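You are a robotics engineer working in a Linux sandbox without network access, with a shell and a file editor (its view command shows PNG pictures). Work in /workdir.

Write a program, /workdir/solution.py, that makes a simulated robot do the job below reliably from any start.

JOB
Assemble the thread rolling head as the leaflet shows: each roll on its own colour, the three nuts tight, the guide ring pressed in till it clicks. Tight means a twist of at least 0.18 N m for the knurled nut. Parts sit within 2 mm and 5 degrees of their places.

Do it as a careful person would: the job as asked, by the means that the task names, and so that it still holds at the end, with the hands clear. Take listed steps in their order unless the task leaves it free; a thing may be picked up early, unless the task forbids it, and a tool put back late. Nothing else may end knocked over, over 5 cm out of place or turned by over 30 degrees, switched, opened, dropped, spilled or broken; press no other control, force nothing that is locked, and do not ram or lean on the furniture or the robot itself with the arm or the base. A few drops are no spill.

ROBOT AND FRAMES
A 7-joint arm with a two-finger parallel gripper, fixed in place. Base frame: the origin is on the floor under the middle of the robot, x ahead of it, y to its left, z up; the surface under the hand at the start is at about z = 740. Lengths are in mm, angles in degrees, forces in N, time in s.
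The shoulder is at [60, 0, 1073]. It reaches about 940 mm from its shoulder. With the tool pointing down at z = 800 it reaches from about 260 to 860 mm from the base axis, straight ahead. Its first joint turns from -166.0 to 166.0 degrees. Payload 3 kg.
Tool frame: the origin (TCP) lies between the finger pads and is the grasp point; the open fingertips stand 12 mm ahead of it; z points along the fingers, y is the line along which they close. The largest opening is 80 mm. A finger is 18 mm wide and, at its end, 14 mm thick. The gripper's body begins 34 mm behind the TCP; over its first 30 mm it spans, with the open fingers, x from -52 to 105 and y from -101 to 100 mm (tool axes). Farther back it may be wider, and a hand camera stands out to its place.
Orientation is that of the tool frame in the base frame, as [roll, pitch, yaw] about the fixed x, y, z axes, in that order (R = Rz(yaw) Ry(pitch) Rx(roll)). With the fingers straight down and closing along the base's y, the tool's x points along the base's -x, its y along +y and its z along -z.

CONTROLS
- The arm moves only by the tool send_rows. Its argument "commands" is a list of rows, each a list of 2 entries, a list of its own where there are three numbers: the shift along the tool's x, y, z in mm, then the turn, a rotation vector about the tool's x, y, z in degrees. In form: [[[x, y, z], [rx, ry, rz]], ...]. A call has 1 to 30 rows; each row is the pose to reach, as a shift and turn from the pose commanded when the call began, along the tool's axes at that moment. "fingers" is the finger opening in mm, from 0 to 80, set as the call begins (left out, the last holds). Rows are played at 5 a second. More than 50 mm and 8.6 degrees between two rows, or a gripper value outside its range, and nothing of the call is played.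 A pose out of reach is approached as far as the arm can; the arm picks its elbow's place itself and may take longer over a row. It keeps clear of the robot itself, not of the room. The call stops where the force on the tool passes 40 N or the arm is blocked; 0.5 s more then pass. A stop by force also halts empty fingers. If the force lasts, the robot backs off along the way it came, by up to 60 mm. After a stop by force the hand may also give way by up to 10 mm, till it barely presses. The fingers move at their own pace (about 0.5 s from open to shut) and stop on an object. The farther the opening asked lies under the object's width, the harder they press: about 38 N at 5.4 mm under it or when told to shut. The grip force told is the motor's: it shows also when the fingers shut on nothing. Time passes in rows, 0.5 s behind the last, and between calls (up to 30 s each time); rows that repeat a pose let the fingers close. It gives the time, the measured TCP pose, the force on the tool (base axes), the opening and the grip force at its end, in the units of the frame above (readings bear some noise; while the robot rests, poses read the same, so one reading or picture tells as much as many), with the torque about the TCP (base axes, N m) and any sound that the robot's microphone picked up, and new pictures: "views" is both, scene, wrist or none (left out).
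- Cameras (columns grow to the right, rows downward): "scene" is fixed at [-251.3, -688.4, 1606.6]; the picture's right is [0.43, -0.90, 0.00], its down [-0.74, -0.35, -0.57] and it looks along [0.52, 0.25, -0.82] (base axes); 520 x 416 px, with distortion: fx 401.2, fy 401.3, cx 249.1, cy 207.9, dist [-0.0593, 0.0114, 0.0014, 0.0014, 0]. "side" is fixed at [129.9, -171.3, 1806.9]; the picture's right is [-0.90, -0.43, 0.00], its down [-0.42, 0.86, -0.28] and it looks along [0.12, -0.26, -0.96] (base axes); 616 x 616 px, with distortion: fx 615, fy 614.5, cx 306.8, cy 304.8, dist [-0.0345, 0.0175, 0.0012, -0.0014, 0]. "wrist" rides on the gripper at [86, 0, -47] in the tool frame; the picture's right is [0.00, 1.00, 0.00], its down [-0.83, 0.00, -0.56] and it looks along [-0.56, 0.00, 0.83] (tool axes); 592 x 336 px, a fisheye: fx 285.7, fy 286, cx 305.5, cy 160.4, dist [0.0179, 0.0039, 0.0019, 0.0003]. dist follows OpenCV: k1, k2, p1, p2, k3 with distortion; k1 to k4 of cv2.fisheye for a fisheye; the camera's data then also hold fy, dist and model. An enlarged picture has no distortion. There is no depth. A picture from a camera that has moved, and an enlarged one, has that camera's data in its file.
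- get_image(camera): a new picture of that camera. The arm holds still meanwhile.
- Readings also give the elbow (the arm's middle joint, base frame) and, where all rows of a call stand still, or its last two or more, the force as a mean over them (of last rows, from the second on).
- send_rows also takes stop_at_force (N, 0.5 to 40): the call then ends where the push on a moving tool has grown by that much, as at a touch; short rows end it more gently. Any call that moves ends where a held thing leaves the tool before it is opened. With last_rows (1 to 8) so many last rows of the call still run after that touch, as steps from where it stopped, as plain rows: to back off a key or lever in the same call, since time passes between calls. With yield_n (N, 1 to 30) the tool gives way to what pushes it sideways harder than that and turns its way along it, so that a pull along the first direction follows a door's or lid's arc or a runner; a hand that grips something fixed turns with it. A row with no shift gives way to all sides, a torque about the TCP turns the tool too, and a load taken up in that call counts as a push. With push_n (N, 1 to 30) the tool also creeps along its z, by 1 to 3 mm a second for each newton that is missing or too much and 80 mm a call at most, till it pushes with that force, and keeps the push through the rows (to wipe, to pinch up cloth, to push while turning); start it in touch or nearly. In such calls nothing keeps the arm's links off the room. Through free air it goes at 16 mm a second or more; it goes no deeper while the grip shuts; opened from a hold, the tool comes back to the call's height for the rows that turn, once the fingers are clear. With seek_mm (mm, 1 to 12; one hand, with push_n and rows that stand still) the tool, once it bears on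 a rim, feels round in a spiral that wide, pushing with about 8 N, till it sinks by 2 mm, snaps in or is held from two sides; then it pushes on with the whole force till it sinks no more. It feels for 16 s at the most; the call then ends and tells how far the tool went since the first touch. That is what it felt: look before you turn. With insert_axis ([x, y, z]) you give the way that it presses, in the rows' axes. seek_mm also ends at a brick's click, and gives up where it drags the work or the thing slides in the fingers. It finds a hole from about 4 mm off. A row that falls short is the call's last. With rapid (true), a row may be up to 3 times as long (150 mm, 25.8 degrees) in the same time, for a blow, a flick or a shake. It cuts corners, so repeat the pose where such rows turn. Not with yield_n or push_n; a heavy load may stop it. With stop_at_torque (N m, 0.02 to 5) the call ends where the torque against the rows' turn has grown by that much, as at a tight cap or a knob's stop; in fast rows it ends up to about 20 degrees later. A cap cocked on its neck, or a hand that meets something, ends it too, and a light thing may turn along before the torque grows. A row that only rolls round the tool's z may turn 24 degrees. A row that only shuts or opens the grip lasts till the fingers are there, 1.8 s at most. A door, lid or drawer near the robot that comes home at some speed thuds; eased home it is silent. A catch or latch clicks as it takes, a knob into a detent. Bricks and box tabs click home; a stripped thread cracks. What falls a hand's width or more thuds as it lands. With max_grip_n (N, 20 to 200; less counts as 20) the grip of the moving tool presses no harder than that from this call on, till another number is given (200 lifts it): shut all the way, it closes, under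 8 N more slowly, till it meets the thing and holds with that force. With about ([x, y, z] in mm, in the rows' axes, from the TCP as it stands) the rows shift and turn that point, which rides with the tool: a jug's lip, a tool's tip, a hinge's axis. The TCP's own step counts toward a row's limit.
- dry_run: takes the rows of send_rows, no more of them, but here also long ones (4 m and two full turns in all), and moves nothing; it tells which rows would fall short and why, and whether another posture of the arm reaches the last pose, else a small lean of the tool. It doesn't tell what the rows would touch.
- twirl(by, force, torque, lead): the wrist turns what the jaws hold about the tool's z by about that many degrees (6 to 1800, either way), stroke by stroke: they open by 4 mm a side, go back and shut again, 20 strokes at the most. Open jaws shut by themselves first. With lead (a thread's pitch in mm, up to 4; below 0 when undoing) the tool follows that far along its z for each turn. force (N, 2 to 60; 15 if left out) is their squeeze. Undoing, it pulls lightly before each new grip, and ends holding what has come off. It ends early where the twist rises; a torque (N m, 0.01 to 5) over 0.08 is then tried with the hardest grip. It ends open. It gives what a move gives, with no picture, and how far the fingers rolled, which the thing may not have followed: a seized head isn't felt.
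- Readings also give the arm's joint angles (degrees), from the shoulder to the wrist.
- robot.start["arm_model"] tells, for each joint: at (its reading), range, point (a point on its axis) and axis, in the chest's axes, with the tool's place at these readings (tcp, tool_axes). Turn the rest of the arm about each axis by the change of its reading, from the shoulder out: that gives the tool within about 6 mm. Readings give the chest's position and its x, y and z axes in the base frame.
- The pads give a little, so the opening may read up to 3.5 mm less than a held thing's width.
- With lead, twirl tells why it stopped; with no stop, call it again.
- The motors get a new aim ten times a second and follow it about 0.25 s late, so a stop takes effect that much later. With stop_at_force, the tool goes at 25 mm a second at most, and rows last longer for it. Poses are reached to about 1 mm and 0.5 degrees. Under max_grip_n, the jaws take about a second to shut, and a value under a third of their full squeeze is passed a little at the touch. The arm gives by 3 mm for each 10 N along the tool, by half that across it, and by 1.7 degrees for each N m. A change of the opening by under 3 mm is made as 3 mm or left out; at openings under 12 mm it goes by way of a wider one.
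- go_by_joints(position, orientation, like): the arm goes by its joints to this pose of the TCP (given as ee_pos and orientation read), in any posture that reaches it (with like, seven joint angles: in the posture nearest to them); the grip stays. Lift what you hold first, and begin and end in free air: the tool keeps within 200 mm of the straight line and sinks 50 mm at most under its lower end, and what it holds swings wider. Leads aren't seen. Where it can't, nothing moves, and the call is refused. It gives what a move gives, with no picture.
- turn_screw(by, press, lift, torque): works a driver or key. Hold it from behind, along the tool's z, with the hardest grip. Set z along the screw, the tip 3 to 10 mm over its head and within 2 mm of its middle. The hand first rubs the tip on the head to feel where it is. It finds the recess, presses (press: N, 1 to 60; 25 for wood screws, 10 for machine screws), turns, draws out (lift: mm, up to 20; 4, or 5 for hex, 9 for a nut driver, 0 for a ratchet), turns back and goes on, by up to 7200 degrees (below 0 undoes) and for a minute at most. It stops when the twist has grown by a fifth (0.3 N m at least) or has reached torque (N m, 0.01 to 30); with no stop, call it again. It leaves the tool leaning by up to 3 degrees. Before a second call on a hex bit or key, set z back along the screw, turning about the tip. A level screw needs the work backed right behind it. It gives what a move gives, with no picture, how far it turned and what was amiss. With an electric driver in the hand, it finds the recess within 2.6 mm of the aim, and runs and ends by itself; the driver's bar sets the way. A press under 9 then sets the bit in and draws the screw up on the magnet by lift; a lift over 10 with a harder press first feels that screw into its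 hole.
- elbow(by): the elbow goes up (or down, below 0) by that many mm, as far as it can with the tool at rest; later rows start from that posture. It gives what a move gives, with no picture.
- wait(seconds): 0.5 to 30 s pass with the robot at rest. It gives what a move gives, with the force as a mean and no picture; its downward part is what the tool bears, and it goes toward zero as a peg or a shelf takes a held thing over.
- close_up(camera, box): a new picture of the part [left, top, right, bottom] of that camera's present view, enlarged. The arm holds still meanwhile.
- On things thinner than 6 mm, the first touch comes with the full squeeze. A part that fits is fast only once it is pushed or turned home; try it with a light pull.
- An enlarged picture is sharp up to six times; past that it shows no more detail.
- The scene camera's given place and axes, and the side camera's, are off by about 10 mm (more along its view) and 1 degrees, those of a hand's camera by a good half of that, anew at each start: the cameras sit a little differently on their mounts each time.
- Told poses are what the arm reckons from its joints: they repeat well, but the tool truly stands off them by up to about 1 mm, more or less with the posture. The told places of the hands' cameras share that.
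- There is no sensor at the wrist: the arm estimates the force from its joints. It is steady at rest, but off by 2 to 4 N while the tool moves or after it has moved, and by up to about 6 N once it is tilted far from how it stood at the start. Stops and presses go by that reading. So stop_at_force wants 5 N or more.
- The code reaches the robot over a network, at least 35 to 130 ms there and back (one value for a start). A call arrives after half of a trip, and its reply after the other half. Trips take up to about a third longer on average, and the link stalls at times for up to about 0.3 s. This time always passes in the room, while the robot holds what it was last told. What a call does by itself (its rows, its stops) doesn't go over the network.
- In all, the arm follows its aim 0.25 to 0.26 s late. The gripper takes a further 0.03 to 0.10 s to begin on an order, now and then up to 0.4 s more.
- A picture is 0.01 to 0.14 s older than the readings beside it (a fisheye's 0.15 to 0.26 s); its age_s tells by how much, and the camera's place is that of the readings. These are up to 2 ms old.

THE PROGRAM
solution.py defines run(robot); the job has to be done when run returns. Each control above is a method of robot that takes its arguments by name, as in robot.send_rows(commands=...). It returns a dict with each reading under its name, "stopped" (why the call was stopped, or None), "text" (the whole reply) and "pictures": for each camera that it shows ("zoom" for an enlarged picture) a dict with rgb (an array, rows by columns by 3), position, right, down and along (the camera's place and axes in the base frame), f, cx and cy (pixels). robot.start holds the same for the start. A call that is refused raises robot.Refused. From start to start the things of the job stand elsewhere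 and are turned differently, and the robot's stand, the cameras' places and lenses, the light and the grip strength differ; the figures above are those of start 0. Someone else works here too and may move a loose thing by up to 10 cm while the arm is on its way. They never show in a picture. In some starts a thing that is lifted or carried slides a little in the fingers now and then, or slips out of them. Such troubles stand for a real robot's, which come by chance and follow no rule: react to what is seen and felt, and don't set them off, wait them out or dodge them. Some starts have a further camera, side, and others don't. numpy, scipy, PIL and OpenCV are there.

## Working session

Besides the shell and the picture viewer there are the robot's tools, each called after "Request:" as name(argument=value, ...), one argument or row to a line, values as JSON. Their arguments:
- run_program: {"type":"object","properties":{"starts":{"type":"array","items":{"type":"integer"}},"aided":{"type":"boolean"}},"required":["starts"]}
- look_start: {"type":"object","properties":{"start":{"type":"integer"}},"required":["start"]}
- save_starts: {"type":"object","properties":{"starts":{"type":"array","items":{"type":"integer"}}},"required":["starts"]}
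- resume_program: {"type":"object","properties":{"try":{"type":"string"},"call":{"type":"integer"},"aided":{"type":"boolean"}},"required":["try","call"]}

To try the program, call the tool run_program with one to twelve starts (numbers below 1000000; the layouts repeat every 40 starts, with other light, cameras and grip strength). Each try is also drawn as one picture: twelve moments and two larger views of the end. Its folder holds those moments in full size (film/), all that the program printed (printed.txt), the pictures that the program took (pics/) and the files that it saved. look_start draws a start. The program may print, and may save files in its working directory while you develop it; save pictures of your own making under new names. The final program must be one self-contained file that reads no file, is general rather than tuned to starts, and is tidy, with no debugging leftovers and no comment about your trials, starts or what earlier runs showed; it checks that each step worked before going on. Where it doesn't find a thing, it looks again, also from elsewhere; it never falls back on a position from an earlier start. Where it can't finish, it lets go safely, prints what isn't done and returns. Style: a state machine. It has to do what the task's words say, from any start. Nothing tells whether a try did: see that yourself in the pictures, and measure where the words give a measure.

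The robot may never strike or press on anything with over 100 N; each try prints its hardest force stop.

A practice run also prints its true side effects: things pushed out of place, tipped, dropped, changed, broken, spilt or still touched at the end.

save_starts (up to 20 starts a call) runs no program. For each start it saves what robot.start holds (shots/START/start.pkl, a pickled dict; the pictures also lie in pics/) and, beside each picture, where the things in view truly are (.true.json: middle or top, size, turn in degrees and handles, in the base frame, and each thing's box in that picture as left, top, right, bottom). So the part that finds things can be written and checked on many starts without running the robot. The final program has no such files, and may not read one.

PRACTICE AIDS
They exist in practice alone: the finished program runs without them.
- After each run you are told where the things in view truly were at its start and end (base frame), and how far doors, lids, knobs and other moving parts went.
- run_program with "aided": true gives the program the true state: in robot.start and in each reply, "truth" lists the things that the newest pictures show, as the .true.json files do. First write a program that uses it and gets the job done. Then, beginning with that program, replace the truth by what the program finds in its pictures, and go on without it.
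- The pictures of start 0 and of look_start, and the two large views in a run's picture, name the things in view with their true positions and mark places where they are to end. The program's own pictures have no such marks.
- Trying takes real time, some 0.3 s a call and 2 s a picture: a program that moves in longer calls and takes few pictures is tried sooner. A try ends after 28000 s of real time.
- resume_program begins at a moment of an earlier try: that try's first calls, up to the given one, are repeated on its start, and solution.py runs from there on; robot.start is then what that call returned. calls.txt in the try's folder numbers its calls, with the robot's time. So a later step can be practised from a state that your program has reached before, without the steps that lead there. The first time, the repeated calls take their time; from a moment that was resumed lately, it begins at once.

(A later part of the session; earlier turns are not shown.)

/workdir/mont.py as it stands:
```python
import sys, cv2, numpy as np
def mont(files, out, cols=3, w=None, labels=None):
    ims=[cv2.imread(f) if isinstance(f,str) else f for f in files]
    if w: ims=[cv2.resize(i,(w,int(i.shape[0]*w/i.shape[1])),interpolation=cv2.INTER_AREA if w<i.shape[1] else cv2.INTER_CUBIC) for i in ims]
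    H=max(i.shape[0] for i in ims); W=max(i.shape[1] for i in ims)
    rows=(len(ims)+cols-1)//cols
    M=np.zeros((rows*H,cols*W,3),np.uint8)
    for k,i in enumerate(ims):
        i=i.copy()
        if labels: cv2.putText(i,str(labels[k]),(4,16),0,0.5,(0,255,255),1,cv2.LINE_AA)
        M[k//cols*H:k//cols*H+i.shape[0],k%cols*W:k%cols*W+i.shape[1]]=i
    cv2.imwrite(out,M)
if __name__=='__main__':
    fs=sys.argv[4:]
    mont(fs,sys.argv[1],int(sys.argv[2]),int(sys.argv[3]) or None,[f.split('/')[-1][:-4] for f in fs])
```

View /workdir/v/a.png

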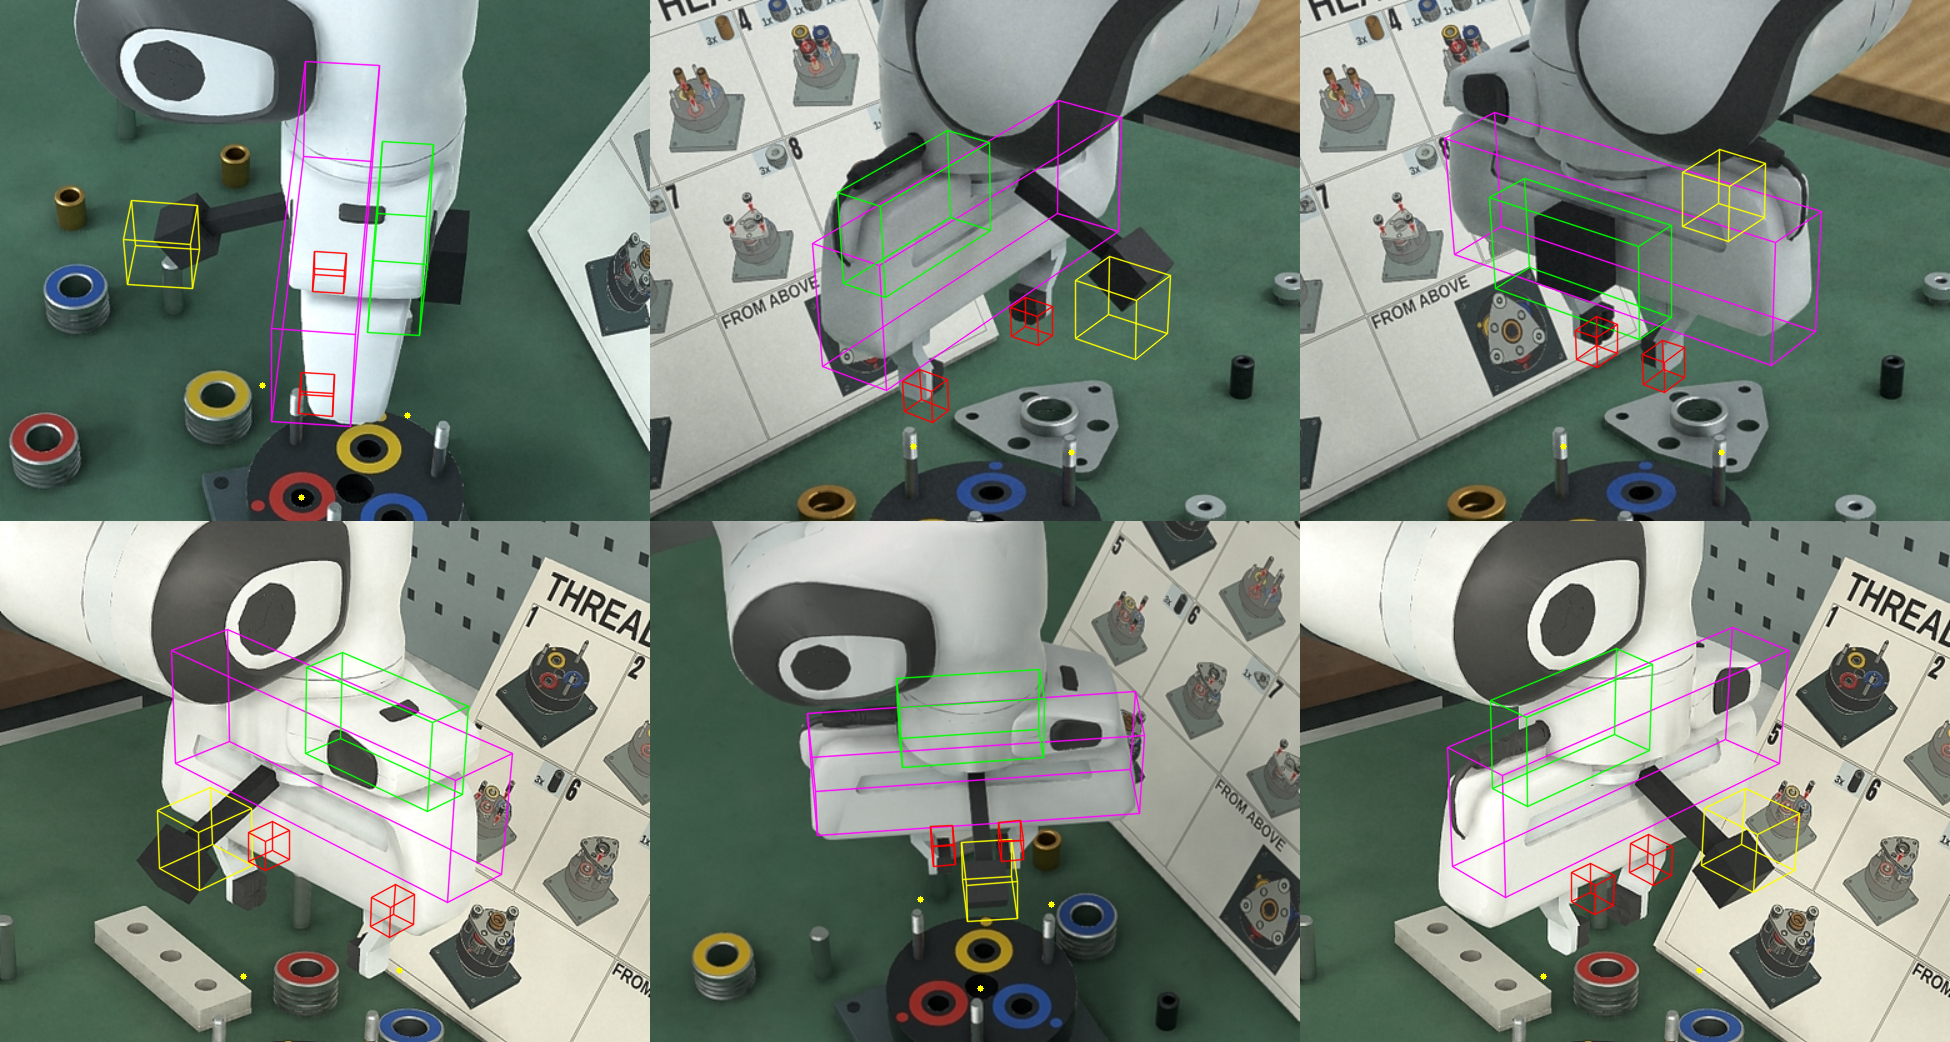

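```bash
cd /workdir && ls -la . src runs && cat build.py lib.py
```

```text
.:
total 104
drwxr-xr-x  8 agent agent 4096 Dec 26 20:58 .
drwxr-xr-x 22 root  root  4096 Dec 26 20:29 ..
-rw-r--r--  1 agent agent 1896 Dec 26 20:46 body.py
-rw-r--r--  1 agent agent  356 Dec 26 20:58 build.py
-rw-r--r--  1 agent agent  471 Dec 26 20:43 cal0.pkl
-rw-r--r--  1 agent agent 3007 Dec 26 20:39 cal1.py
-rw-r--r--  1 agent agent 1643 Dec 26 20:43 cal2.py
-rw-r--r--  1 agent agent 2525 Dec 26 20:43 dim.py
-rw-r--r--  1 agent agent 1186 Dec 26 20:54 dim2.py
-rw-r--r--  1 agent agent 1459 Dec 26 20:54 dim3.py
-rw-r--r--  1 agent agent 3202 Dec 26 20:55 dim4.py
-rw-r--r--  1 agent agent 1119 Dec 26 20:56 hand.py
-rw-r--r--  1 agent agent  713 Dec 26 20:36 kin.py
-rw-r--r--  1 agent agent  831 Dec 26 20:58 lib.py
-rw-r--r--  1 agent agent  814 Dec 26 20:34 mont.py
drwxr-xr-x  2 agent agent 4096 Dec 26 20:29 pics
drwxr-xr-x 12 agent agent 4096 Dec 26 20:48 runs
drwxr-xr-x 22 agent agent 4096 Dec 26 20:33 shots
-rw-r--r--  1 agent agent 8156 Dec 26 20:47 solution.py
drwxr-xr-x  2 agent agent 4096 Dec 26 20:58 src
drwxr-xr-x  3 agent agent 4096 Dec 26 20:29 start0
-rw-r--r--  1 agent agent 1252 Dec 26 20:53 t_cal.py
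-rw-r--r--  1 agent agent 1315 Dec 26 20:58 t_det.py
drwxr-xr-x  2 agent agent 4096 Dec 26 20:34 v

runs:
total 48
drwxr-xr-x 12 agent agent 4096 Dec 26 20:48 .
drwxr-xr-x  8 agent agent 4096 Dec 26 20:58 ..
drwxr-xr-x  4 agent agent 4096 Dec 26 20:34 002_start0
drwxr-xr-x  3 agent agent 4096 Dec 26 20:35 003_start6
drwxr-xr-x  4 agent agent 4096 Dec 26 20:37 004_start0
drwxr-xr-x  4 agent agent 4096 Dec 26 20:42 005_start0
drwxr-xr-x  4 agent agent 4096 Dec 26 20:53 006_start11
drwxr-xr-x  4 agent agent 4096 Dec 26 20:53 006_start14
drwxr-xr-x  4 agent agent 4096 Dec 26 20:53 006_start17
drwxr-xr-x  4 agent agent 4096 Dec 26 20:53 006_start2
drwxr-xr-x  4 agent agent 4096 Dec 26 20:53 006_start4
drwxr-xr-x  4 agent agent 4096 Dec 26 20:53 006_start5

src:
total 52
drwxr-xr-x 2 agent agent  4096 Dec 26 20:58 .
drwxr-xr-x 8 agent agent  4096 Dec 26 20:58 ..
-rw-r--r-- 1 agent agent  3044 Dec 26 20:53 a_head.py
-rw-r--r-- 1 agent agent  8779 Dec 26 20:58 b_vision.py
-rw-r--r-- 1 agent agent 10499 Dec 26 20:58 c_parts.py
-rw-r--r-- 1 agent agent  7489 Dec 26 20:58 d_bench.py
-rw-r--r-- 1 agent agent  2189 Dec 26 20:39 xbase.py
-rw-r--r-- 1 agent agent  3244 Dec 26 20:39 xvis.py
import sys,glob
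parts=['a_head','b_vision','c_parts','d_bench','e_arm','f_machine']
import os
src=''.join(open(f'/workdir/src/{p}.py').read() for p in parts if os.path.exists(f'/workdir/src/{p}.py'))
if __name__=='__main__':
    for extra in sys.argv[1:]: src+='\n\n'+open(f'/workdir/src/{extra}.py').read()
    open('/workdir/solution.py','w').write(src)
import pickle,sys,time,json,glob,build
exec(build.src)
np.set_printoptions(suppress=True,linewidth=170,precision=2)
from mont import mont
def overlay(v,kind,frame,size=None,px=450,label=None):
    p,t=visible_edges(kind,frame,v); uv=v.project(apply(frame,p))
    c=(uv.min(0)+uv.max(0))/2 if len(uv) else v.centre; h=size or (int(np.abs(uv-c).max()*1.15+12) if len(uv) else 200)
    k=px/(2*h); M=np.array([[k,0,px/2-k*c[0]],[0,k,px/2-k*c[1]]])
    im=cv2.warpAffine(v.rgb.astype(np.uint8)[...,::-1].copy(),M,(px,px),flags=cv2.INTER_CUBIC)
    for q in uv@M[:,:2].T+M[:,2]: cv2.circle(im,tuple(np.round(q*16).astype(int)),16,(255,0,255),-1,cv2.LINE_AA,4)
    if label: cv2.putText(im,label,(3,14),0,0.42,(0,255,255),1,cv2.LINE_AA)
    return im
def truth(s): return json.load(open(f'shots/{s}/pics/000_scene.true.json'))['things']
```

```bash
cd /workdir && cat src/a_head.py src/b_vision.py
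```

```text
"""Assembles the thread rolling head in the order of its leaflet.

The hand camera is calibrated on the head's coloured seats, the bench is surveyed, and then each
part is found, gripped, measured in the fingers, set in its place and checked there.
Lengths are in mm, angles in degrees, forces in N; poses are 4 x 4 matrices in the base frame.
"""
from dataclasses import dataclass

import cv2
import numpy as np
from scipy import ndimage
from scipy.optimize import least_squares
from scipy.spatial.transform import Rotation

X, Y, Z = np.eye(3)

# The robot.
SHOULDER = np.array([60.0, 0.0, 1073.0])
CAMERA_AT = np.array([86.0, 0.0, -47.5])
CAMERA_AXES = np.array([[0.0, 1.0, 0.0], [-0.827, 0.0, -0.562], [-0.562, 0.0, 0.827]]).T
FINGERTIP = 12.0

# The head's body: heights are above the bench, radii from its axis.
BENCH_Z = 740.0
FACE_HEIGHT = 70.0
FACE_RADIUS = 66.0
SEAT_CIRCLE = 33.0
STUD_CIRCLE = 52.0
STUD_LENGTH = 45.0
PAINT_RADII = (12.0, 20.0)
COLOURS = ("red", "blue", "yellow")


# ---------------------------------------------------------------- geometry

def turn(axis, degrees):
    return Rotation.from_rotvec(np.radians(degrees) * np.asarray(axis, float)).as_matrix()


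def pose(position, axes=np.eye(3)):
    result = np.eye(4)
    result[:3, :3], result[:3, 3] = axes, position
    return result


def shifted(frame, shift):
    return pose(frame[:3, 3] + shift, frame[:3, :3])


def apply(frame, points):
    return np.asarray(points) @ frame[:3, :3].T + frame[:3, 3]


def polar(radius, degrees, z=0.0):
    angle = np.radians(degrees)
    return np.stack(np.broadcast_arrays(radius * np.cos(angle), radius * np.sin(angle), z), -1)


def bearing(vector):
    return np.degrees(np.arctan2(vector[1], vector[0]))


def wrap(degrees, period=360.0):
    return (degrees + period / 2) % period - period / 2


def unit(vectors):
    return vectors / (np.linalg.norm(vectors, axis=-1, keepdims=True) + 1e-12)


def apart(a, b):
    """Level distance between points."""
    return np.linalg.norm(np.asarray(a)[..., :2] - np.asarray(b)[..., :2], axis=-1)


def angle_between(a, b):
    return np.degrees(np.arccos(np.clip(unit(a) @ unit(b), -1, 1)))


def hand_axes(heading, lean=0.0):
    """Fingers down and the camera looking toward heading; lean swings the fingers that way."""
    return turn(Z, heading) @ turn(Y, -lean) @ np.diag([-1.0, 1.0, -1.0])


def box_points(low, high, spacing):
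    """Points over the faces of a box."""
    ticks = [np.linspace(a, b, int(np.ceil(abs(b - a) / spacing)) + 1) for a, b in zip(low, high)]
    grid = np.stack(np.meshgrid(*ticks, indexing="ij"), -1).reshape(-1, 3)
    return grid[(np.isclose(grid, low) | np.isclose(grid, high)).any(1)]


def finger_points(opening):
    half = opening / 2
    finger = np.vstack([box_points((-9, half, -6), (9, half + 14, FINGERTIP), 4.5),
                        box_points((-10, half + 3, -20), (10, half + 20, -10), 5),
                        box_points((-10, half + 3, -34), (10, half + 26, -24), 7)])
    return [finger, finger * [1, -1, 1]]


# ---------------------------------------------------------------- pictures

class View:
    """A pinhole picture together with the camera's place and axes."""

    def __init__(self, picture, position=None, axes=None):
        self.rgb = picture["rgb"].astype(np.float32)
        self.focal = picture["f"]
        self.centre = np.array([picture["cx"], picture["cy"]])
        self.position = np.asarray(picture["position"] if position is None else position, float)
        self.axes = told_axes(picture) if axes is None else axes
        self.hidden = np.zeros(self.rgb.shape[:2], np.uint8)

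    def project(self, points):
        local = (np.asarray(points) - self.position) @ self.axes
        return self.centre + self.focal * local[..., :2] / np.maximum(local[..., 2:], 1e-3)

    def on_level(self, pixels, z):
        """Where the rays through these pixels meet the level z."""
        flat = (np.asarray(pixels, float) - self.centre) / self.focal
        rays = np.concatenate([flat, np.ones_like(flat[..., :1])], -1) @ self.axes.T
        return self.position + rays * (z - self.position[2]) / np.minimum(rays[..., 2:], -1e-3)

    def hide(self, points, margin=0):
        """Marks the outline round these points as showing nothing of interest."""
        ahead = points[(points - self.position) @ self.axes[:, 2] > 10]
        if len(ahead) > 2:
            hull = cv2.convexHull(np.clip(self.project(ahead), -9e3, 9e3).astype(np.int32))
            cv2.fillConvexPoly(self.hidden, hull, 1)
            cv2.polylines(self.hidden, [hull], True, 1, 2 * margin + 1)

    def shows(self, pixels):
        return sample(1.0 - self.hidden, pixels) > 0.99


def told_axes(picture):
    u, _, vt = np.linalg.svd(np.array([picture[key] for key in ("right", "down", "along")]).T)
    return u @ vt


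def sample(image, pixels):
    """The image's values at these pixels; zero outside of it."""
    grid = np.clip(pixels, -9, 9e3).astype(np.float32)
    shape = grid.shape[:-1]
    grid = grid.reshape(-1, shape[-1], 2)
    values = cv2.remap(np.asarray(image, np.float32), grid, None, cv2.INTER_LINEAR)
    return values.reshape(shape + image.shape[2:])


def level_grid(low, high, z, step):
    xs, ys = np.meshgrid(np.arange(low[0], high[0], step), np.arange(low[1], high[1], step))
    return np.stack([xs, ys, np.full_like(xs, z)], -1)


def ring_mean(image, inner, outer, step):
    """The mean over a ring about each cell of a top view."""
    reach = int(outer / step) + 1
    radius = np.hypot(*np.mgrid[-reach:reach + 1, -reach:reach + 1]) * step
    kernel = ((radius >= inner) & (radius <= outer)).astype(np.float32)
    return cv2.filter2D(image, -1, kernel / kernel.sum(), borderType=cv2.BORDER_CONSTANT)


def ramp(values, zero, one):
    return np.clip((values - zero) / (one - zero), 0, 1)


def paint_strength(rgb, colour):
    r, g, b = np.moveaxis(rgb, -1, 0)
    return {"red": r - np.maximum(g, b), "yellow": np.minimum(r, g) - b,
            "blue": b - np.maximum(r, 0.9 * g)}[colour]


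def materials(view):
    """How much each pixel looks like each material, judged against the green mat."""
    logs = np.log(cv2.GaussianBlur(view.rgb, (0, 0), 0.8) + 6)
    red, blue, light = logs[..., 0] - logs[..., 1], logs[..., 2] - logs[..., 1], logs[..., 1]
    green = (red < -0.15) & (blue < -0.04) & (blue > -0.5) & (light > 3.8) & (view.hidden == 0)
    if green.sum() < 500:
        green = view.hidden >= 0
    red, blue = red - np.median(red[green]), blue - np.median(blue[green])
    shade = cv2.GaussianBlur(cv2.resize(np.dstack([light * green, green]).astype(np.float32), (37, 37),
                                        interpolation=cv2.INTER_AREA), (0, 0), 4)
    shade = (shade[..., 0] + 1e-3 * np.median(light[green])) / (shade[..., 1] + 1e-3)
    light = light - cv2.resize(shade, light.shape[::-1])
    grey = 2 * red + blue
    warm = 0.45 * red - 0.9 * blue
    plain = ramp(abs(warm), 0.4, 0.25)
    looks = {
        "shown": 1.0,
        "mat": ramp(grey + np.maximum(light, 0), 0.7, 0.45) * plain * ramp(light, -0.95, -0.65),
        "steel": ramp(grey + 0.6 * np.maximum(light, 0), 0.45, 0.75) * plain * ramp(light, -0.35, -0.15),
        "black": ramp(light - 0.3 * np.clip(grey, 0, 1), -0.6, -0.85) * ramp(abs(warm), 0.55, 0.35) * ramp(red, 0.9, 0.7),
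        "gold": ramp(warm, 0.35, 0.6) * ramp(blue, 0.0, -0.15) * ramp(light, -0.55, -0.25) * ramp(red, 1.3, 1.1),
        "red": ramp(red, 0.6, 0.9) * ramp(blue, -0.2, -0.05) * ramp(light, -1.3, -1.0),
        "blue": ramp(blue, 0.4, 0.6) * ramp(light, -1.0, -0.7),
    }
    return {name: (look * (1 - view.hidden)).astype(np.float32) for name, look in looks.items()}


# ---------------------------------------------------------------- the head's body

def find_body(view, face_z, low, high):
    """The pose of the body's face where three coloured seats stand together, or None."""
    step = 2.0
    grid = level_grid(low, high, face_z, step)
    top = sample(view.rgb, view.project(grid))
    rings = [ring_mean(np.clip(paint_strength(top, colour) / (top.sum(2) + 40), 0, 0.2), *PAINT_RADII, step)
             for colour in COLOURS]
    best, found = 0.09, None
    for yaw in range(0, 360, 4):
        shifts = np.round(polar(SEAT_CIRCLE, yaw + 120 * np.arange(3))[:, 1::-1] / step).astype(int)
        score = np.min([np.roll(ring, -shift, (0, 1)) for ring, shift in zip(rings, shifts)], 0)
        cell = np.unravel_index(score.argmax(), score.shape)
        if score[cell] > best:
            best, found = score[cell], pose(grid[cell], turn(Z, yaw))
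    return found


def seat_pixel(view, centre, colour):
    """The pixel of a coloured seat's middle, from the two edges of its paint, or None."""
    paint = paint_strength(view.rgb, colour)
    spokes = polar(1, np.arange(0, 360, 4))
    centre, scale = np.array(centre), 1.0
    for span in (3.5, 1.5):
        steps = np.linspace(-span, span, 41)
        points, radii = [], []
        for radius, sign in zip(PAINT_RADII, (1, -1)):
            lines = centre + (scale * radius + steps)[:, None] * spokes[:, None]
            slope = sign * ndimage.gaussian_filter1d(sample(paint, view.project(lines)), 2, order=1, mode="nearest")
            offset, height = peaks(slope, steps)
            good = height > 0.5 * np.median(height)
            points.append((centre + (scale * radius + offset)[:, None] * spokes)[good])
            radii.append(np.full(good.sum(), radius))
        points, radii = np.vstack(points), np.concatenate(radii)
        if len(points) < len(spokes):
            return None
        fit = least_squares(lambda x: apart(points, x) - x[2] * radii, [*centre[:2], scale],
                            loss="cauchy", f_scale=0.15)
        centre[:2], scale = fit.x[:2], fit.x[2]
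    return view.project(centre) if np.median(abs(fit.fun)) < 0.3 else None


def peaks(curves, steps, weight=1.0):
    """Place and height of each curve's highest point, between its samples."""
    index = np.clip((curves * weight).argmax(1), 1, len(steps) - 2)
    rows = np.arange(len(curves))
    for _ in range(2):
        uphill = np.argmax([curves[rows, index + k] for k in (-1, 0, 1)], 0) - 1
        index = np.clip(index + uphill, 1, len(steps) - 2)
    before, top, after = (curves[rows, index + k] for k in (-1, 0, 1))
    between = np.clip(0.5 * (before - after) / np.minimum(before - 2 * top + after, -1e-6), -1, 1)
    return steps[index] + between * (steps[1] - steps[0]), top * (top >= np.maximum(before, after))


def mounted_view(picture, tool, mount):
    """The view of a hand camera that sits off its told place by mount (a shift and a turn)."""
    twist = Rotation.from_rotvec(tool[:3, :3] @ mount[3:], degrees=True).as_matrix()
    return View(picture, apply(tool, CAMERA_AT + mount[:3]), twist @ told_axes(picture))


def solve_mount(sightings, body):
    """The camera's mount and the body's pose from sightings (view, tool pose, seat pixels)."""
    def body_at(x):
        return pose(x[6:9], turn(Z, x[9]))

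    def misses(x):
        seats = apply(body_at(x), polar(SEAT_CIRCLE, 120 * np.arange(3)))
        result = [x[:3] / 6, x[3:6] / 0.6, x[10:] / 0.15]
        for (view, tool, pixels), jitter in zip(sightings, x[10:].reshape(-1, 3)):
            twist = Rotation.from_rotvec(tool[:3, :3] @ x[3:6], degrees=True).as_matrix()
            local = (seats - apply(tool, CAMERA_AT + x[:3]) - jitter) @ twist @ view.axes
            result.append((view.centre + view.focal * local[:, :2] / local[:, 2:] - pixels).ravel() / 0.2)
        return np.concatenate(result)

    guess = np.r_[np.zeros(6), body[:3, 3], bearing(body[:3, 0]), np.zeros(3 * len(sightings))]
    fit = least_squares(misses, guess, x_scale="jac")
    return fit.x[:6], body_at(fit.x), np.sqrt(np.mean(fit.fun ** 2))
```

```bash
cd /workdir && cat src/c_parts.py src/d_bench.py
```

```text
# ---------------------------------------------------------------- the parts

@dataclass(eq=False)
class Kind:
    """A kind of part. Its origin is the middle of its foot and its z axis points up."""
    name: str
    material: str
    radius: float       # where the fingers take it
    height: float
    bore: float         # radius of its hole
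    chamfer: float
    grip_depth: float   # how far the fingertips reach below its top
    shoulder: float = 0.0   # height at which the gripped wall begins
    collar: float = 0.0     # radius below that height

    @property
    def width(self):
        return 2 * self.radius

    @property
    def extent(self):
        return PLATE_REACH if self is PLATE else self.radius


SPINDLE = Kind("roll spindle", "steel", 7.0, 47.0, 0.0, 1.5, 19.0)
BUSH = Kind("bronze bush", "gold", 11.0, 26.4, 7.25, 1.0, 17.0)
ROLLS = [Kind(colour + " thread roll", colour, 22.5, 26.0, 11.25, 1.0, 14.0) for colour in COLOURS]
SLEEVE = Kind("spacer sleeve", "black", 8.0, 27.0, 4.3, 0.8, 17.0)
PLATE = Kind("head plate", "steel", 19.4, 17.0, 14.7, 0.85, 8.5, 7.0)
NUT = Kind("knurled nut", "steel", 13.0, 17.0, 4.3, 0.8, 10.0, 7.0, 8.0)
RING = Kind("guide ring", "gold", 18.0, 20.2, 11.1, 0.85, 8.5, 10.2, 14.5)
KINDS = [PLATE, *ROLLS, RING, NUT, BUSH, SLEEVE, SPINDLE]

PLATE_THICKNESS = 7.0
PLATE_REACH = 63.5
PLATE_HOLES = [(SEAT_CIRCLE, 0, 7.45), (STUD_CIRCLE, 60, 4.45)]   # circle, first angle, radius


def circle_edges(centre, radius, faces):
    """Rows of point, tangent and the two adjoining faces' normals, given as (outward, up)."""
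    angles = np.linspace(0, 360, int(np.clip(5 * radius, 24, 72)), endpoint=False)
    return np.stack([centre + polar(radius, angles), polar(1, angles + 90),
                     *(polar(out, angles, up) for out, up in faces)], 1)


def crease_edges(kind):
    """The circles at which a part's faces meet."""
    cut, top, slope = kind.chamfer, kind.height, np.sqrt(0.5)
    circles = []
    for z, up, radius in ((top, 1, kind.radius), (0.0, -1, kind.collar or kind.radius)):
        circles += [(z, radius - cut, (0, up), (slope, up * slope)),
                    (z - up * cut, radius, (1, 0), (slope, up * slope))]
        if kind.bore:
            circles += [(z, kind.bore + cut, (0, up), (-slope, up * slope)),
                        (z - up * cut, kind.bore, (-slope, up * slope), (-slope, up * slope))]
    if kind is PLATE:
        holes = [circle_edges(polar(circle, first + 120 * i, PLATE_THICKNESS), radius, [(0, 1), (0, 1)])
                 for circle, first, radius in PLATE_HOLES for i in range(3)]
        return np.vstack(holes + [circle_edges(z * Z, r, faces) for z, r, *faces in circles[:4]])
    if kind.collar:
        circles[5] = (kind.shoulder + cut, kind.radius, (1, 0), (slope, -slope))
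    if kind in ROLLS:
        circles[2] = (top, 12.45, (0, 1), (0, 1))
        circles.append((top, 20.5, (0, 1), (0, 1)))
    return np.vstack([circle_edges(z * Z, r, faces) for z, r, *faces in circles])


def visible_edges(kind, frame, view):
    """Points and tangents (in the part's frame) of the edges that the view shows."""
    eye = apply(np.linalg.inv(frame), view.position)
    edges = crease_edges(kind)
    sight = unit(eye - edges[:, 0])
    edges = edges[np.maximum((edges[:, 2] * sight).sum(1), (edges[:, 3] * sight).sum(1)) > 0.1]
    points, tangents = edges[:, 0], edges[:, 1]
    if kind is not PLATE and np.hypot(*eye[:2]) > 1.5 * kind.radius:
        graze = np.degrees(np.arccos(kind.radius / np.hypot(*eye[:2])))
        heights = np.linspace(kind.shoulder + 2, kind.height - 2, int((kind.height - kind.shoulder) / 1.5))
        sides = np.vstack([polar(kind.radius, bearing(eye) + side * graze, heights) for side in (-1, 1)])
        points, tangents = np.vstack([points, sides]), np.vstack([tangents, np.tile(Z, (len(sides), 1))])
    shown = view.shows(view.project(apply(frame, points)))
    return points[shown], tangents[shown]


def pixels_and_normals(view, frame, points, tangents):
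    pixels = view.project(apply(frame, points))
    along = unit(view.project(apply(frame, points + 0.05 * tangents)) - pixels)
    return pixels, along[:, ::-1] * [1, -1]


class EdgeFit:
    """Matches a part's edges to those of a picture."""

    def __init__(self, kind, view):
        self.kind, self.view = kind, view
        tone = cv2.GaussianBlur(np.log(view.rgb + 25), (0, 0), 1.0)
        gx, gy = (cv2.Sobel(tone, cv2.CV_32F, *order) / 8 for order in ((1, 0), (0, 1)))
        self.tensor = np.dstack([(gx * gx).sum(2), (gx * gy).sum(2), (gy * gy).sum(2)])
        self.floor = 2 * np.sqrt(np.median(self.tensor[..., 0] + self.tensor[..., 2])) + 0.006

    def contrast(self, pixels, normals):
        """The picture's slope along the normals, less its slope across them."""
        xx, xy, yy = np.moveaxis(sample(self.tensor, pixels), -1, 0)
        nx, ny = normals[..., 0], normals[..., 1]
        along = np.maximum(xx * nx * nx + 2 * xy * nx * ny + yy * ny * ny, 0)
        return np.maximum(np.sqrt(along) - np.sqrt(np.maximum(xx + yy - along, 0)), 0)

    def search(self, frame, shifts):
        """The best match among these shifts of the frame, and its score from 0 to 1."""
        points, tangents = visible_edges(self.kind, frame, self.view)
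        if len(points) < 20:
            return 0.0, frame
        _, normals = pixels_and_normals(self.view, frame, points, tangents)
        contrast = self.contrast(self.view.project(apply(frame, points) + shifts[:, None]), normals)
        scores = (contrast / (contrast + 2 * self.floor)).mean(1)
        return scores.max(), shifted(frame, shifts[scores.argmax()])

    def refine(self, frame, slides, hinges=(), spans=(1.0, 0.6, 0.4)):
        """Slides and turns the frame onto the nearest edges; gives it and the share of edges met."""
        def moved(x):
            spin = Rotation.from_rotvec(x[len(slides):] @ np.reshape(hinges, (-1, 3)), degrees=True).as_matrix()
            pivot = apply(frame, self.kind.height * Z)
            return pose(pivot + spin @ (frame[:3, 3] - pivot) + x[:len(slides)] @ slides, spin @ frame[:3, :3])

        share = 0.0
        for span in spans:
            points, tangents = visible_edges(self.kind, frame, self.view)
            if len(points) < 20:
                return frame, 0.0
            pixels, normals = pixels_and_normals(self.view, frame, points, tangents)
            per_mm = self.view.focal / np.linalg.norm(frame[:3, 3] - self.view.position)
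            steps = np.linspace(-1, 1, 21) * max(span * per_mm, 2.5)
            curves = self.contrast(pixels[:, None] + steps[:, None] * normals[:, None], normals[:, None])
            offsets, heights = peaks(curves, steps, np.exp(-2 * (steps / steps[-1]) ** 2))
            weights = ramp(heights, 0.5 * self.floor, 4 * self.floor)

            def misses(x):
                now = self.view.project(apply(moved(x), points))
                return np.r_[weights * (((now - pixels) * normals).sum(1) - offsets), 0.05 * x]

            fit = least_squares(misses, np.zeros(len(slides) + len(hinges)), loss="cauchy", f_scale=0.6)
            frame = moved(fit.x)
            share = np.mean((weights > 0.1) & (abs(fit.fun[:len(points)]) < weights * max(1.0, 0.2 * per_mm)))
        return frame, share


def shift_grid(directions, reach, step):
    ticks = np.arange(-reach, reach + step / 2, step)
    return np.stack(np.meshgrid(*[ticks] * len(directions)), -1).reshape(-1, len(directions)) @ directions


@dataclass(eq=False)
class Part:
    kind: Kind
    frame: np.ndarray
    score: float = 1.0

    @property
    def middle(self):
        return apply(self.frame, self.kind.height / 2 * Z)


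def standing_score(kind, top):
    """How much each cell looks like such a part's top; top(material, height) gives a top view."""
    def mean(material, inner, outer, height=kind.height):
        return ring_mean(top(material, height), inner, outer, 1.0)

    if kind is PLATE:
        level = PLATE_THICKNESS
        return np.min([mean("steel", 21, 25, level), 1.3 * mean("steel", 27, 39, level),
                       1.2 - mean("steel", 0, 12), 1.15 - mean("steel", 66, 72, level),
                       1.4 - mean("steel", 50, 60, level)], 0)
    if kind is SLEEVE:
        level = kind.height / 2
        return np.min([mean("black", 0, 7.5, level) * mean("black", 0, 7.5),
                       1.6 * mean("mat", 12, 17, level) - 0.2], 0)
    material = "gold" if kind.material == "yellow" else kind.material
    inner = kind.bore + 1 if kind.bore else 0
    scores = [mean(material, inner, kind.radius - (2.5 if kind in ROLLS else 1)),
              1.1 - 1.3 * mean(material, kind.radius + 2, kind.radius + 5),
              0.2 + 1.3 * mean("mat", kind.radius + 3, kind.radius + 12)]
    if material != "steel":
        scores.append(1.2 - mean(material, 0, kind.bore - 2))
    return np.min(scores, 0)


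def sight_parts(view, looks, bench_z):
    """The parts that stand upright on the bench in this view."""
    rows, columns = view.hidden.shape
    corners = view.on_level([[0, 0], [columns, 0], [0, rows], [columns, rows]], bench_z)
    reach = 1.5 * (view.position[2] - bench_z)
    low = np.maximum(corners.min(0), view.position - reach)
    high = np.minimum(corners.max(0), view.position + reach)
    grid = level_grid(low, high, bench_z, 1.0)
    pixels, tops = {}, {}

    def top(material, height):
        if height not in pixels:
            pixels[height] = view.project(grid + height * Z)
        if (material, height) not in tops:
            tops[material, height] = sample(looks[material], pixels[height])
        return tops[material, height]

    parts = []
    for kind in KINDS:
        score = standing_score(kind, top)
        shown = ring_mean(top("shown", kind.height), 0, kind.radius + 4, 1.0)
        score = cv2.GaussianBlur(score * (shown > 0.93), (0, 0), 1.0)
        labels, count = ndimage.label(score > 0.55)
        for label in range(1, count + 1):
            weights = np.where(labels == label, score - 0.55, 0)
            cell = ndimage.center_of_mass(weights ** 2)
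            part = Part(kind, pose([low[0] + cell[1], low[1] + cell[0], bench_z]), weights.max() + 0.55)
            if not any(overlap(part, other) for other in parts):
                parts.append(part)
    return parts


def overlap(part, other):
    extent = sum(42.0 if p.kind is PLATE else p.kind.radius for p in (part, other))
    return apart(part.middle, other.middle) < extent - 1


# ---------------------------------------------------------------- the bench

BASE_HALF, BASE_HEIGHT = 80.0, 13.0
LEAFLET_WIDTH, LEAFLET_LENGTH, LEAFLET_SLOPE = 420.0, 300.0, 51.0
CLUTTER_HEIGHT = 24.0
HAND = np.vstack([box_points((-22, -101, -55), (22, 101, -34), 11), box_points((-32, -103, -105), (32, 103, -55), 16),
                  box_points((-53, -24, -92), (-25, 24, -42), 12), box_points((66, -18, -76), (106, 18, -36), 12),
                  box_points((25, -8, -105), (75, 8, -60), 16), box_points((-48, -90, -170), (48, 48, -105), 32)])


def wrist_at(tool):
    """Where the wrist's middle lies when the arm stretches toward this tool pose."""
    along = tool[:3, 2]
    flange = tool[:3, 3] - 207 * along
    outward = flange - SHOULDER
    return flange - 88 * unit(outward - (outward @ along) * along)


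def reachable(tool):
    return 230 < np.linalg.norm(wrist_at(tool) - SHOULDER) < 708


def prism_gap(level_gap, points, top):
    rise = points[:, 2] - top
    return np.where((level_gap > 0) & (rise > 0), np.hypot(level_gap, rise), np.maximum(level_gap, rise))


def cylinder_gap(points, centre, radius, top):
    return prism_gap(apart(points, centre) - radius, points, top)


class Bench:
    """What is known of the bench: the head, the leaflet, the loose parts and the bare mat."""
    STEP = 2.0

    def __init__(self, body):
        self.body = body
        self.z = body[2, 3] - FACE_HEIGHT
        self.loose, self.fitted = [], []
        self.leaflet = None
        self.grid = level_grid(body[:3, 3] - 660, body[:3, 3] + 660, self.z, self.STEP)
        self.bare = np.zeros(self.grid.shape[:2], bool)
        self.white = np.zeros_like(self.bare)
        self.clutter_gap = np.full(self.bare.shape, 1e3, np.float32)
        self.studs = apply(body, polar(STUD_CIRCLE, 60 + 120 * np.arange(3)))

    def cells(self, table, points):
        index = np.round((points[..., :2] - self.grid[0, 0, :2]) / self.STEP).astype(int)
        index = np.clip(index, 0, min(table.shape) - 1)
        return table[index[..., 1], index[..., 0]]

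    def hide_head(self, view):
        rim = np.arange(0, 360, 15)
        top = 53 if any(part.kind is PLATE for part in self.fitted) else 28 * bool(self.fitted)
        view.hide(apply(self.body, np.vstack([polar(FACE_RADIUS + 1, rim, z) for z in (-30, 0)]
                                             + [polar(58, rim, top)])), 1)
        view.hide(apply(self.body, box_points((-BASE_HALF, -BASE_HALF, -FACE_HEIGHT),
                                              (BASE_HALF, BASE_HALF, BASE_HEIGHT - FACE_HEIGHT), 200)))
        for stud in self.studs:
            view.hide(stud + np.vstack([polar(14 if top > 50 else 6, rim, z) for z in (0, max(top, STUD_LENGTH))]), 1)

    def observe(self, view):
        """Enters what the view shows; gives the parts in it."""
        self.hide_head(view)
        looks = materials(view)
        pixels = view.project(self.grid)
        steep = apart(self.grid, view.position) < 1.5 * (view.position[2] - self.z)
        self.bare |= steep & (sample(looks["mat"], pixels) > 0.6)
        self.white |= steep & (sample(looks["steel"], pixels) > 0.6)
        parts = [part for part in sight_parts(view, looks, self.z) if self.may_stand(part)]
        for part in parts:
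            rivals = [other for other in self.loose if overlap(part, other)]
            if all(other.kind is part.kind or other.score < part.score for other in rivals):
                self.loose = [other for other in self.loose if other not in rivals] + [part]
        return parts

    def may_stand(self, part):
        foot = part.frame[None, :3, 3]
        return self.base_gap(foot)[0] > 0 and self.leaflet_gap(foot + Z)[0] > 0

    def map_fixtures(self):
        """Finds the leaflet's foot and whatever else lies about; tells whether the leaflet was seen."""
        solid = self.white & ~self.bare
        for part in self.loose:
            solid &= apart(self.grid, part.middle) > part.kind.extent + 5
        solid = ndimage.binary_opening(solid, iterations=2)
        self.clutter_gap = ndimage.distance_transform_edt(~solid) * self.STEP - self.STEP / 2
        border = self.grid[solid & ndimage.binary_dilation(self.bare, iterations=2)]
        best = 0
        for yaw in bearing(self.body[:3, 0]) + 180 + np.arange(-50, 50, 0.5):
            local = (border - self.body[:3, 3]) @ turn(Z, yaw)
            counts, edges = np.histogram(local[:, 0], np.arange(110, 420, 2))
            counts = np.convolve(counts, np.ones(2), "valid")
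            if counts.max() > best:
                best, depth = counts.max(), edges[counts.argmax() + 1]
                foot = np.sort(local[abs(local[:, 0] - depth) < 3, 1])
                inside = np.searchsorted(foot, foot + LEAFLET_WIDTH + 4) - np.arange(len(foot))
                ends = foot[inside.argmax()], foot[inside.argmax() + inside.max() - 1]
                place = pose(self.body[:3, 3] + turn(Z, yaw) @ [depth - 2, np.mean(ends), -FACE_HEIGHT], turn(Z, yaw))
        if best > 100:
            self.leaflet = place, LEAFLET_WIDTH - min(ends[1] - ends[0], LEAFLET_WIDTH) / 2
            self.loose = [part for part in self.loose if self.may_stand(part)]
        return best > 100

    def leaflet_gap(self, points):
        if self.leaflet is None:
            return np.full(len(points), 1e3)
        place, half = self.leaflet
        back, across, up = apply(np.linalg.inv(place), points).T
        cos, sin, _ = polar(1, LEAFLET_SLOPE)
        along = np.clip(back * cos + up * sin, 0, LEAFLET_LENGTH)
        front = np.where(up * cos > back * sin, np.hypot(back - along * cos, up - along * sin),
                         np.maximum(up - LEAFLET_LENGTH * sin, up * cos - back * sin))
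        side = abs(across) - half
        return np.where((front > 0) & (side > 0), np.hypot(front, side), np.maximum(front, side))

    def base_gap(self, points):
        local = abs(apply(np.linalg.inv(self.body), points)[:, :2]) - BASE_HALF
        return prism_gap(np.linalg.norm(np.maximum(local, 0), axis=1) + np.minimum(local.max(1), 0),
                         points, self.z + BASE_HEIGHT)

    def gap(self, points, ignore=None):
        """Each point's distance from the nearest thing on the bench."""
        gaps = [self.leaflet_gap(points), self.base_gap(points),
                cylinder_gap(points, self.body[:3, 3], FACE_RADIUS, self.body[2, 3]),
                prism_gap(self.cells(self.clutter_gap, points), points, self.z + CLUTTER_HEIGHT)]
        gaps += [cylinder_gap(points, stud, 4.0, stud[2] + STUD_LENGTH) for stud in self.studs]
        for part in self.loose + self.fitted:
            if part is not ignore:
                top = part.middle[2] + part.kind.height / 2
                gaps.append(cylinder_gap(points, part.middle, part.kind.radius, top))
                if part.kind is PLATE:
                    gaps.append(cylinder_gap(points, part.middle, PLATE_REACH, part.frame[2, 3] + PLATE_THICKNESS))
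        return np.min(gaps, 0)

    def room(self, tool, opening, ignore=None):
        """The room round the fingers, and that round the rest of the hand and the forearm."""
        hand = apply(tool, HAND)
        wrist = wrist_at(tool)
        forearm = wrist + np.arange(0, 250, 50)[:, None] * unit(SHOULDER - wrist)
        return (self.gap(apply(tool, np.vstack(finger_points(opening))), ignore).min(),
                min(self.gap(hand).min(), hand[:, 2].min() - self.z, self.gap(forearm).min() - 60))
```

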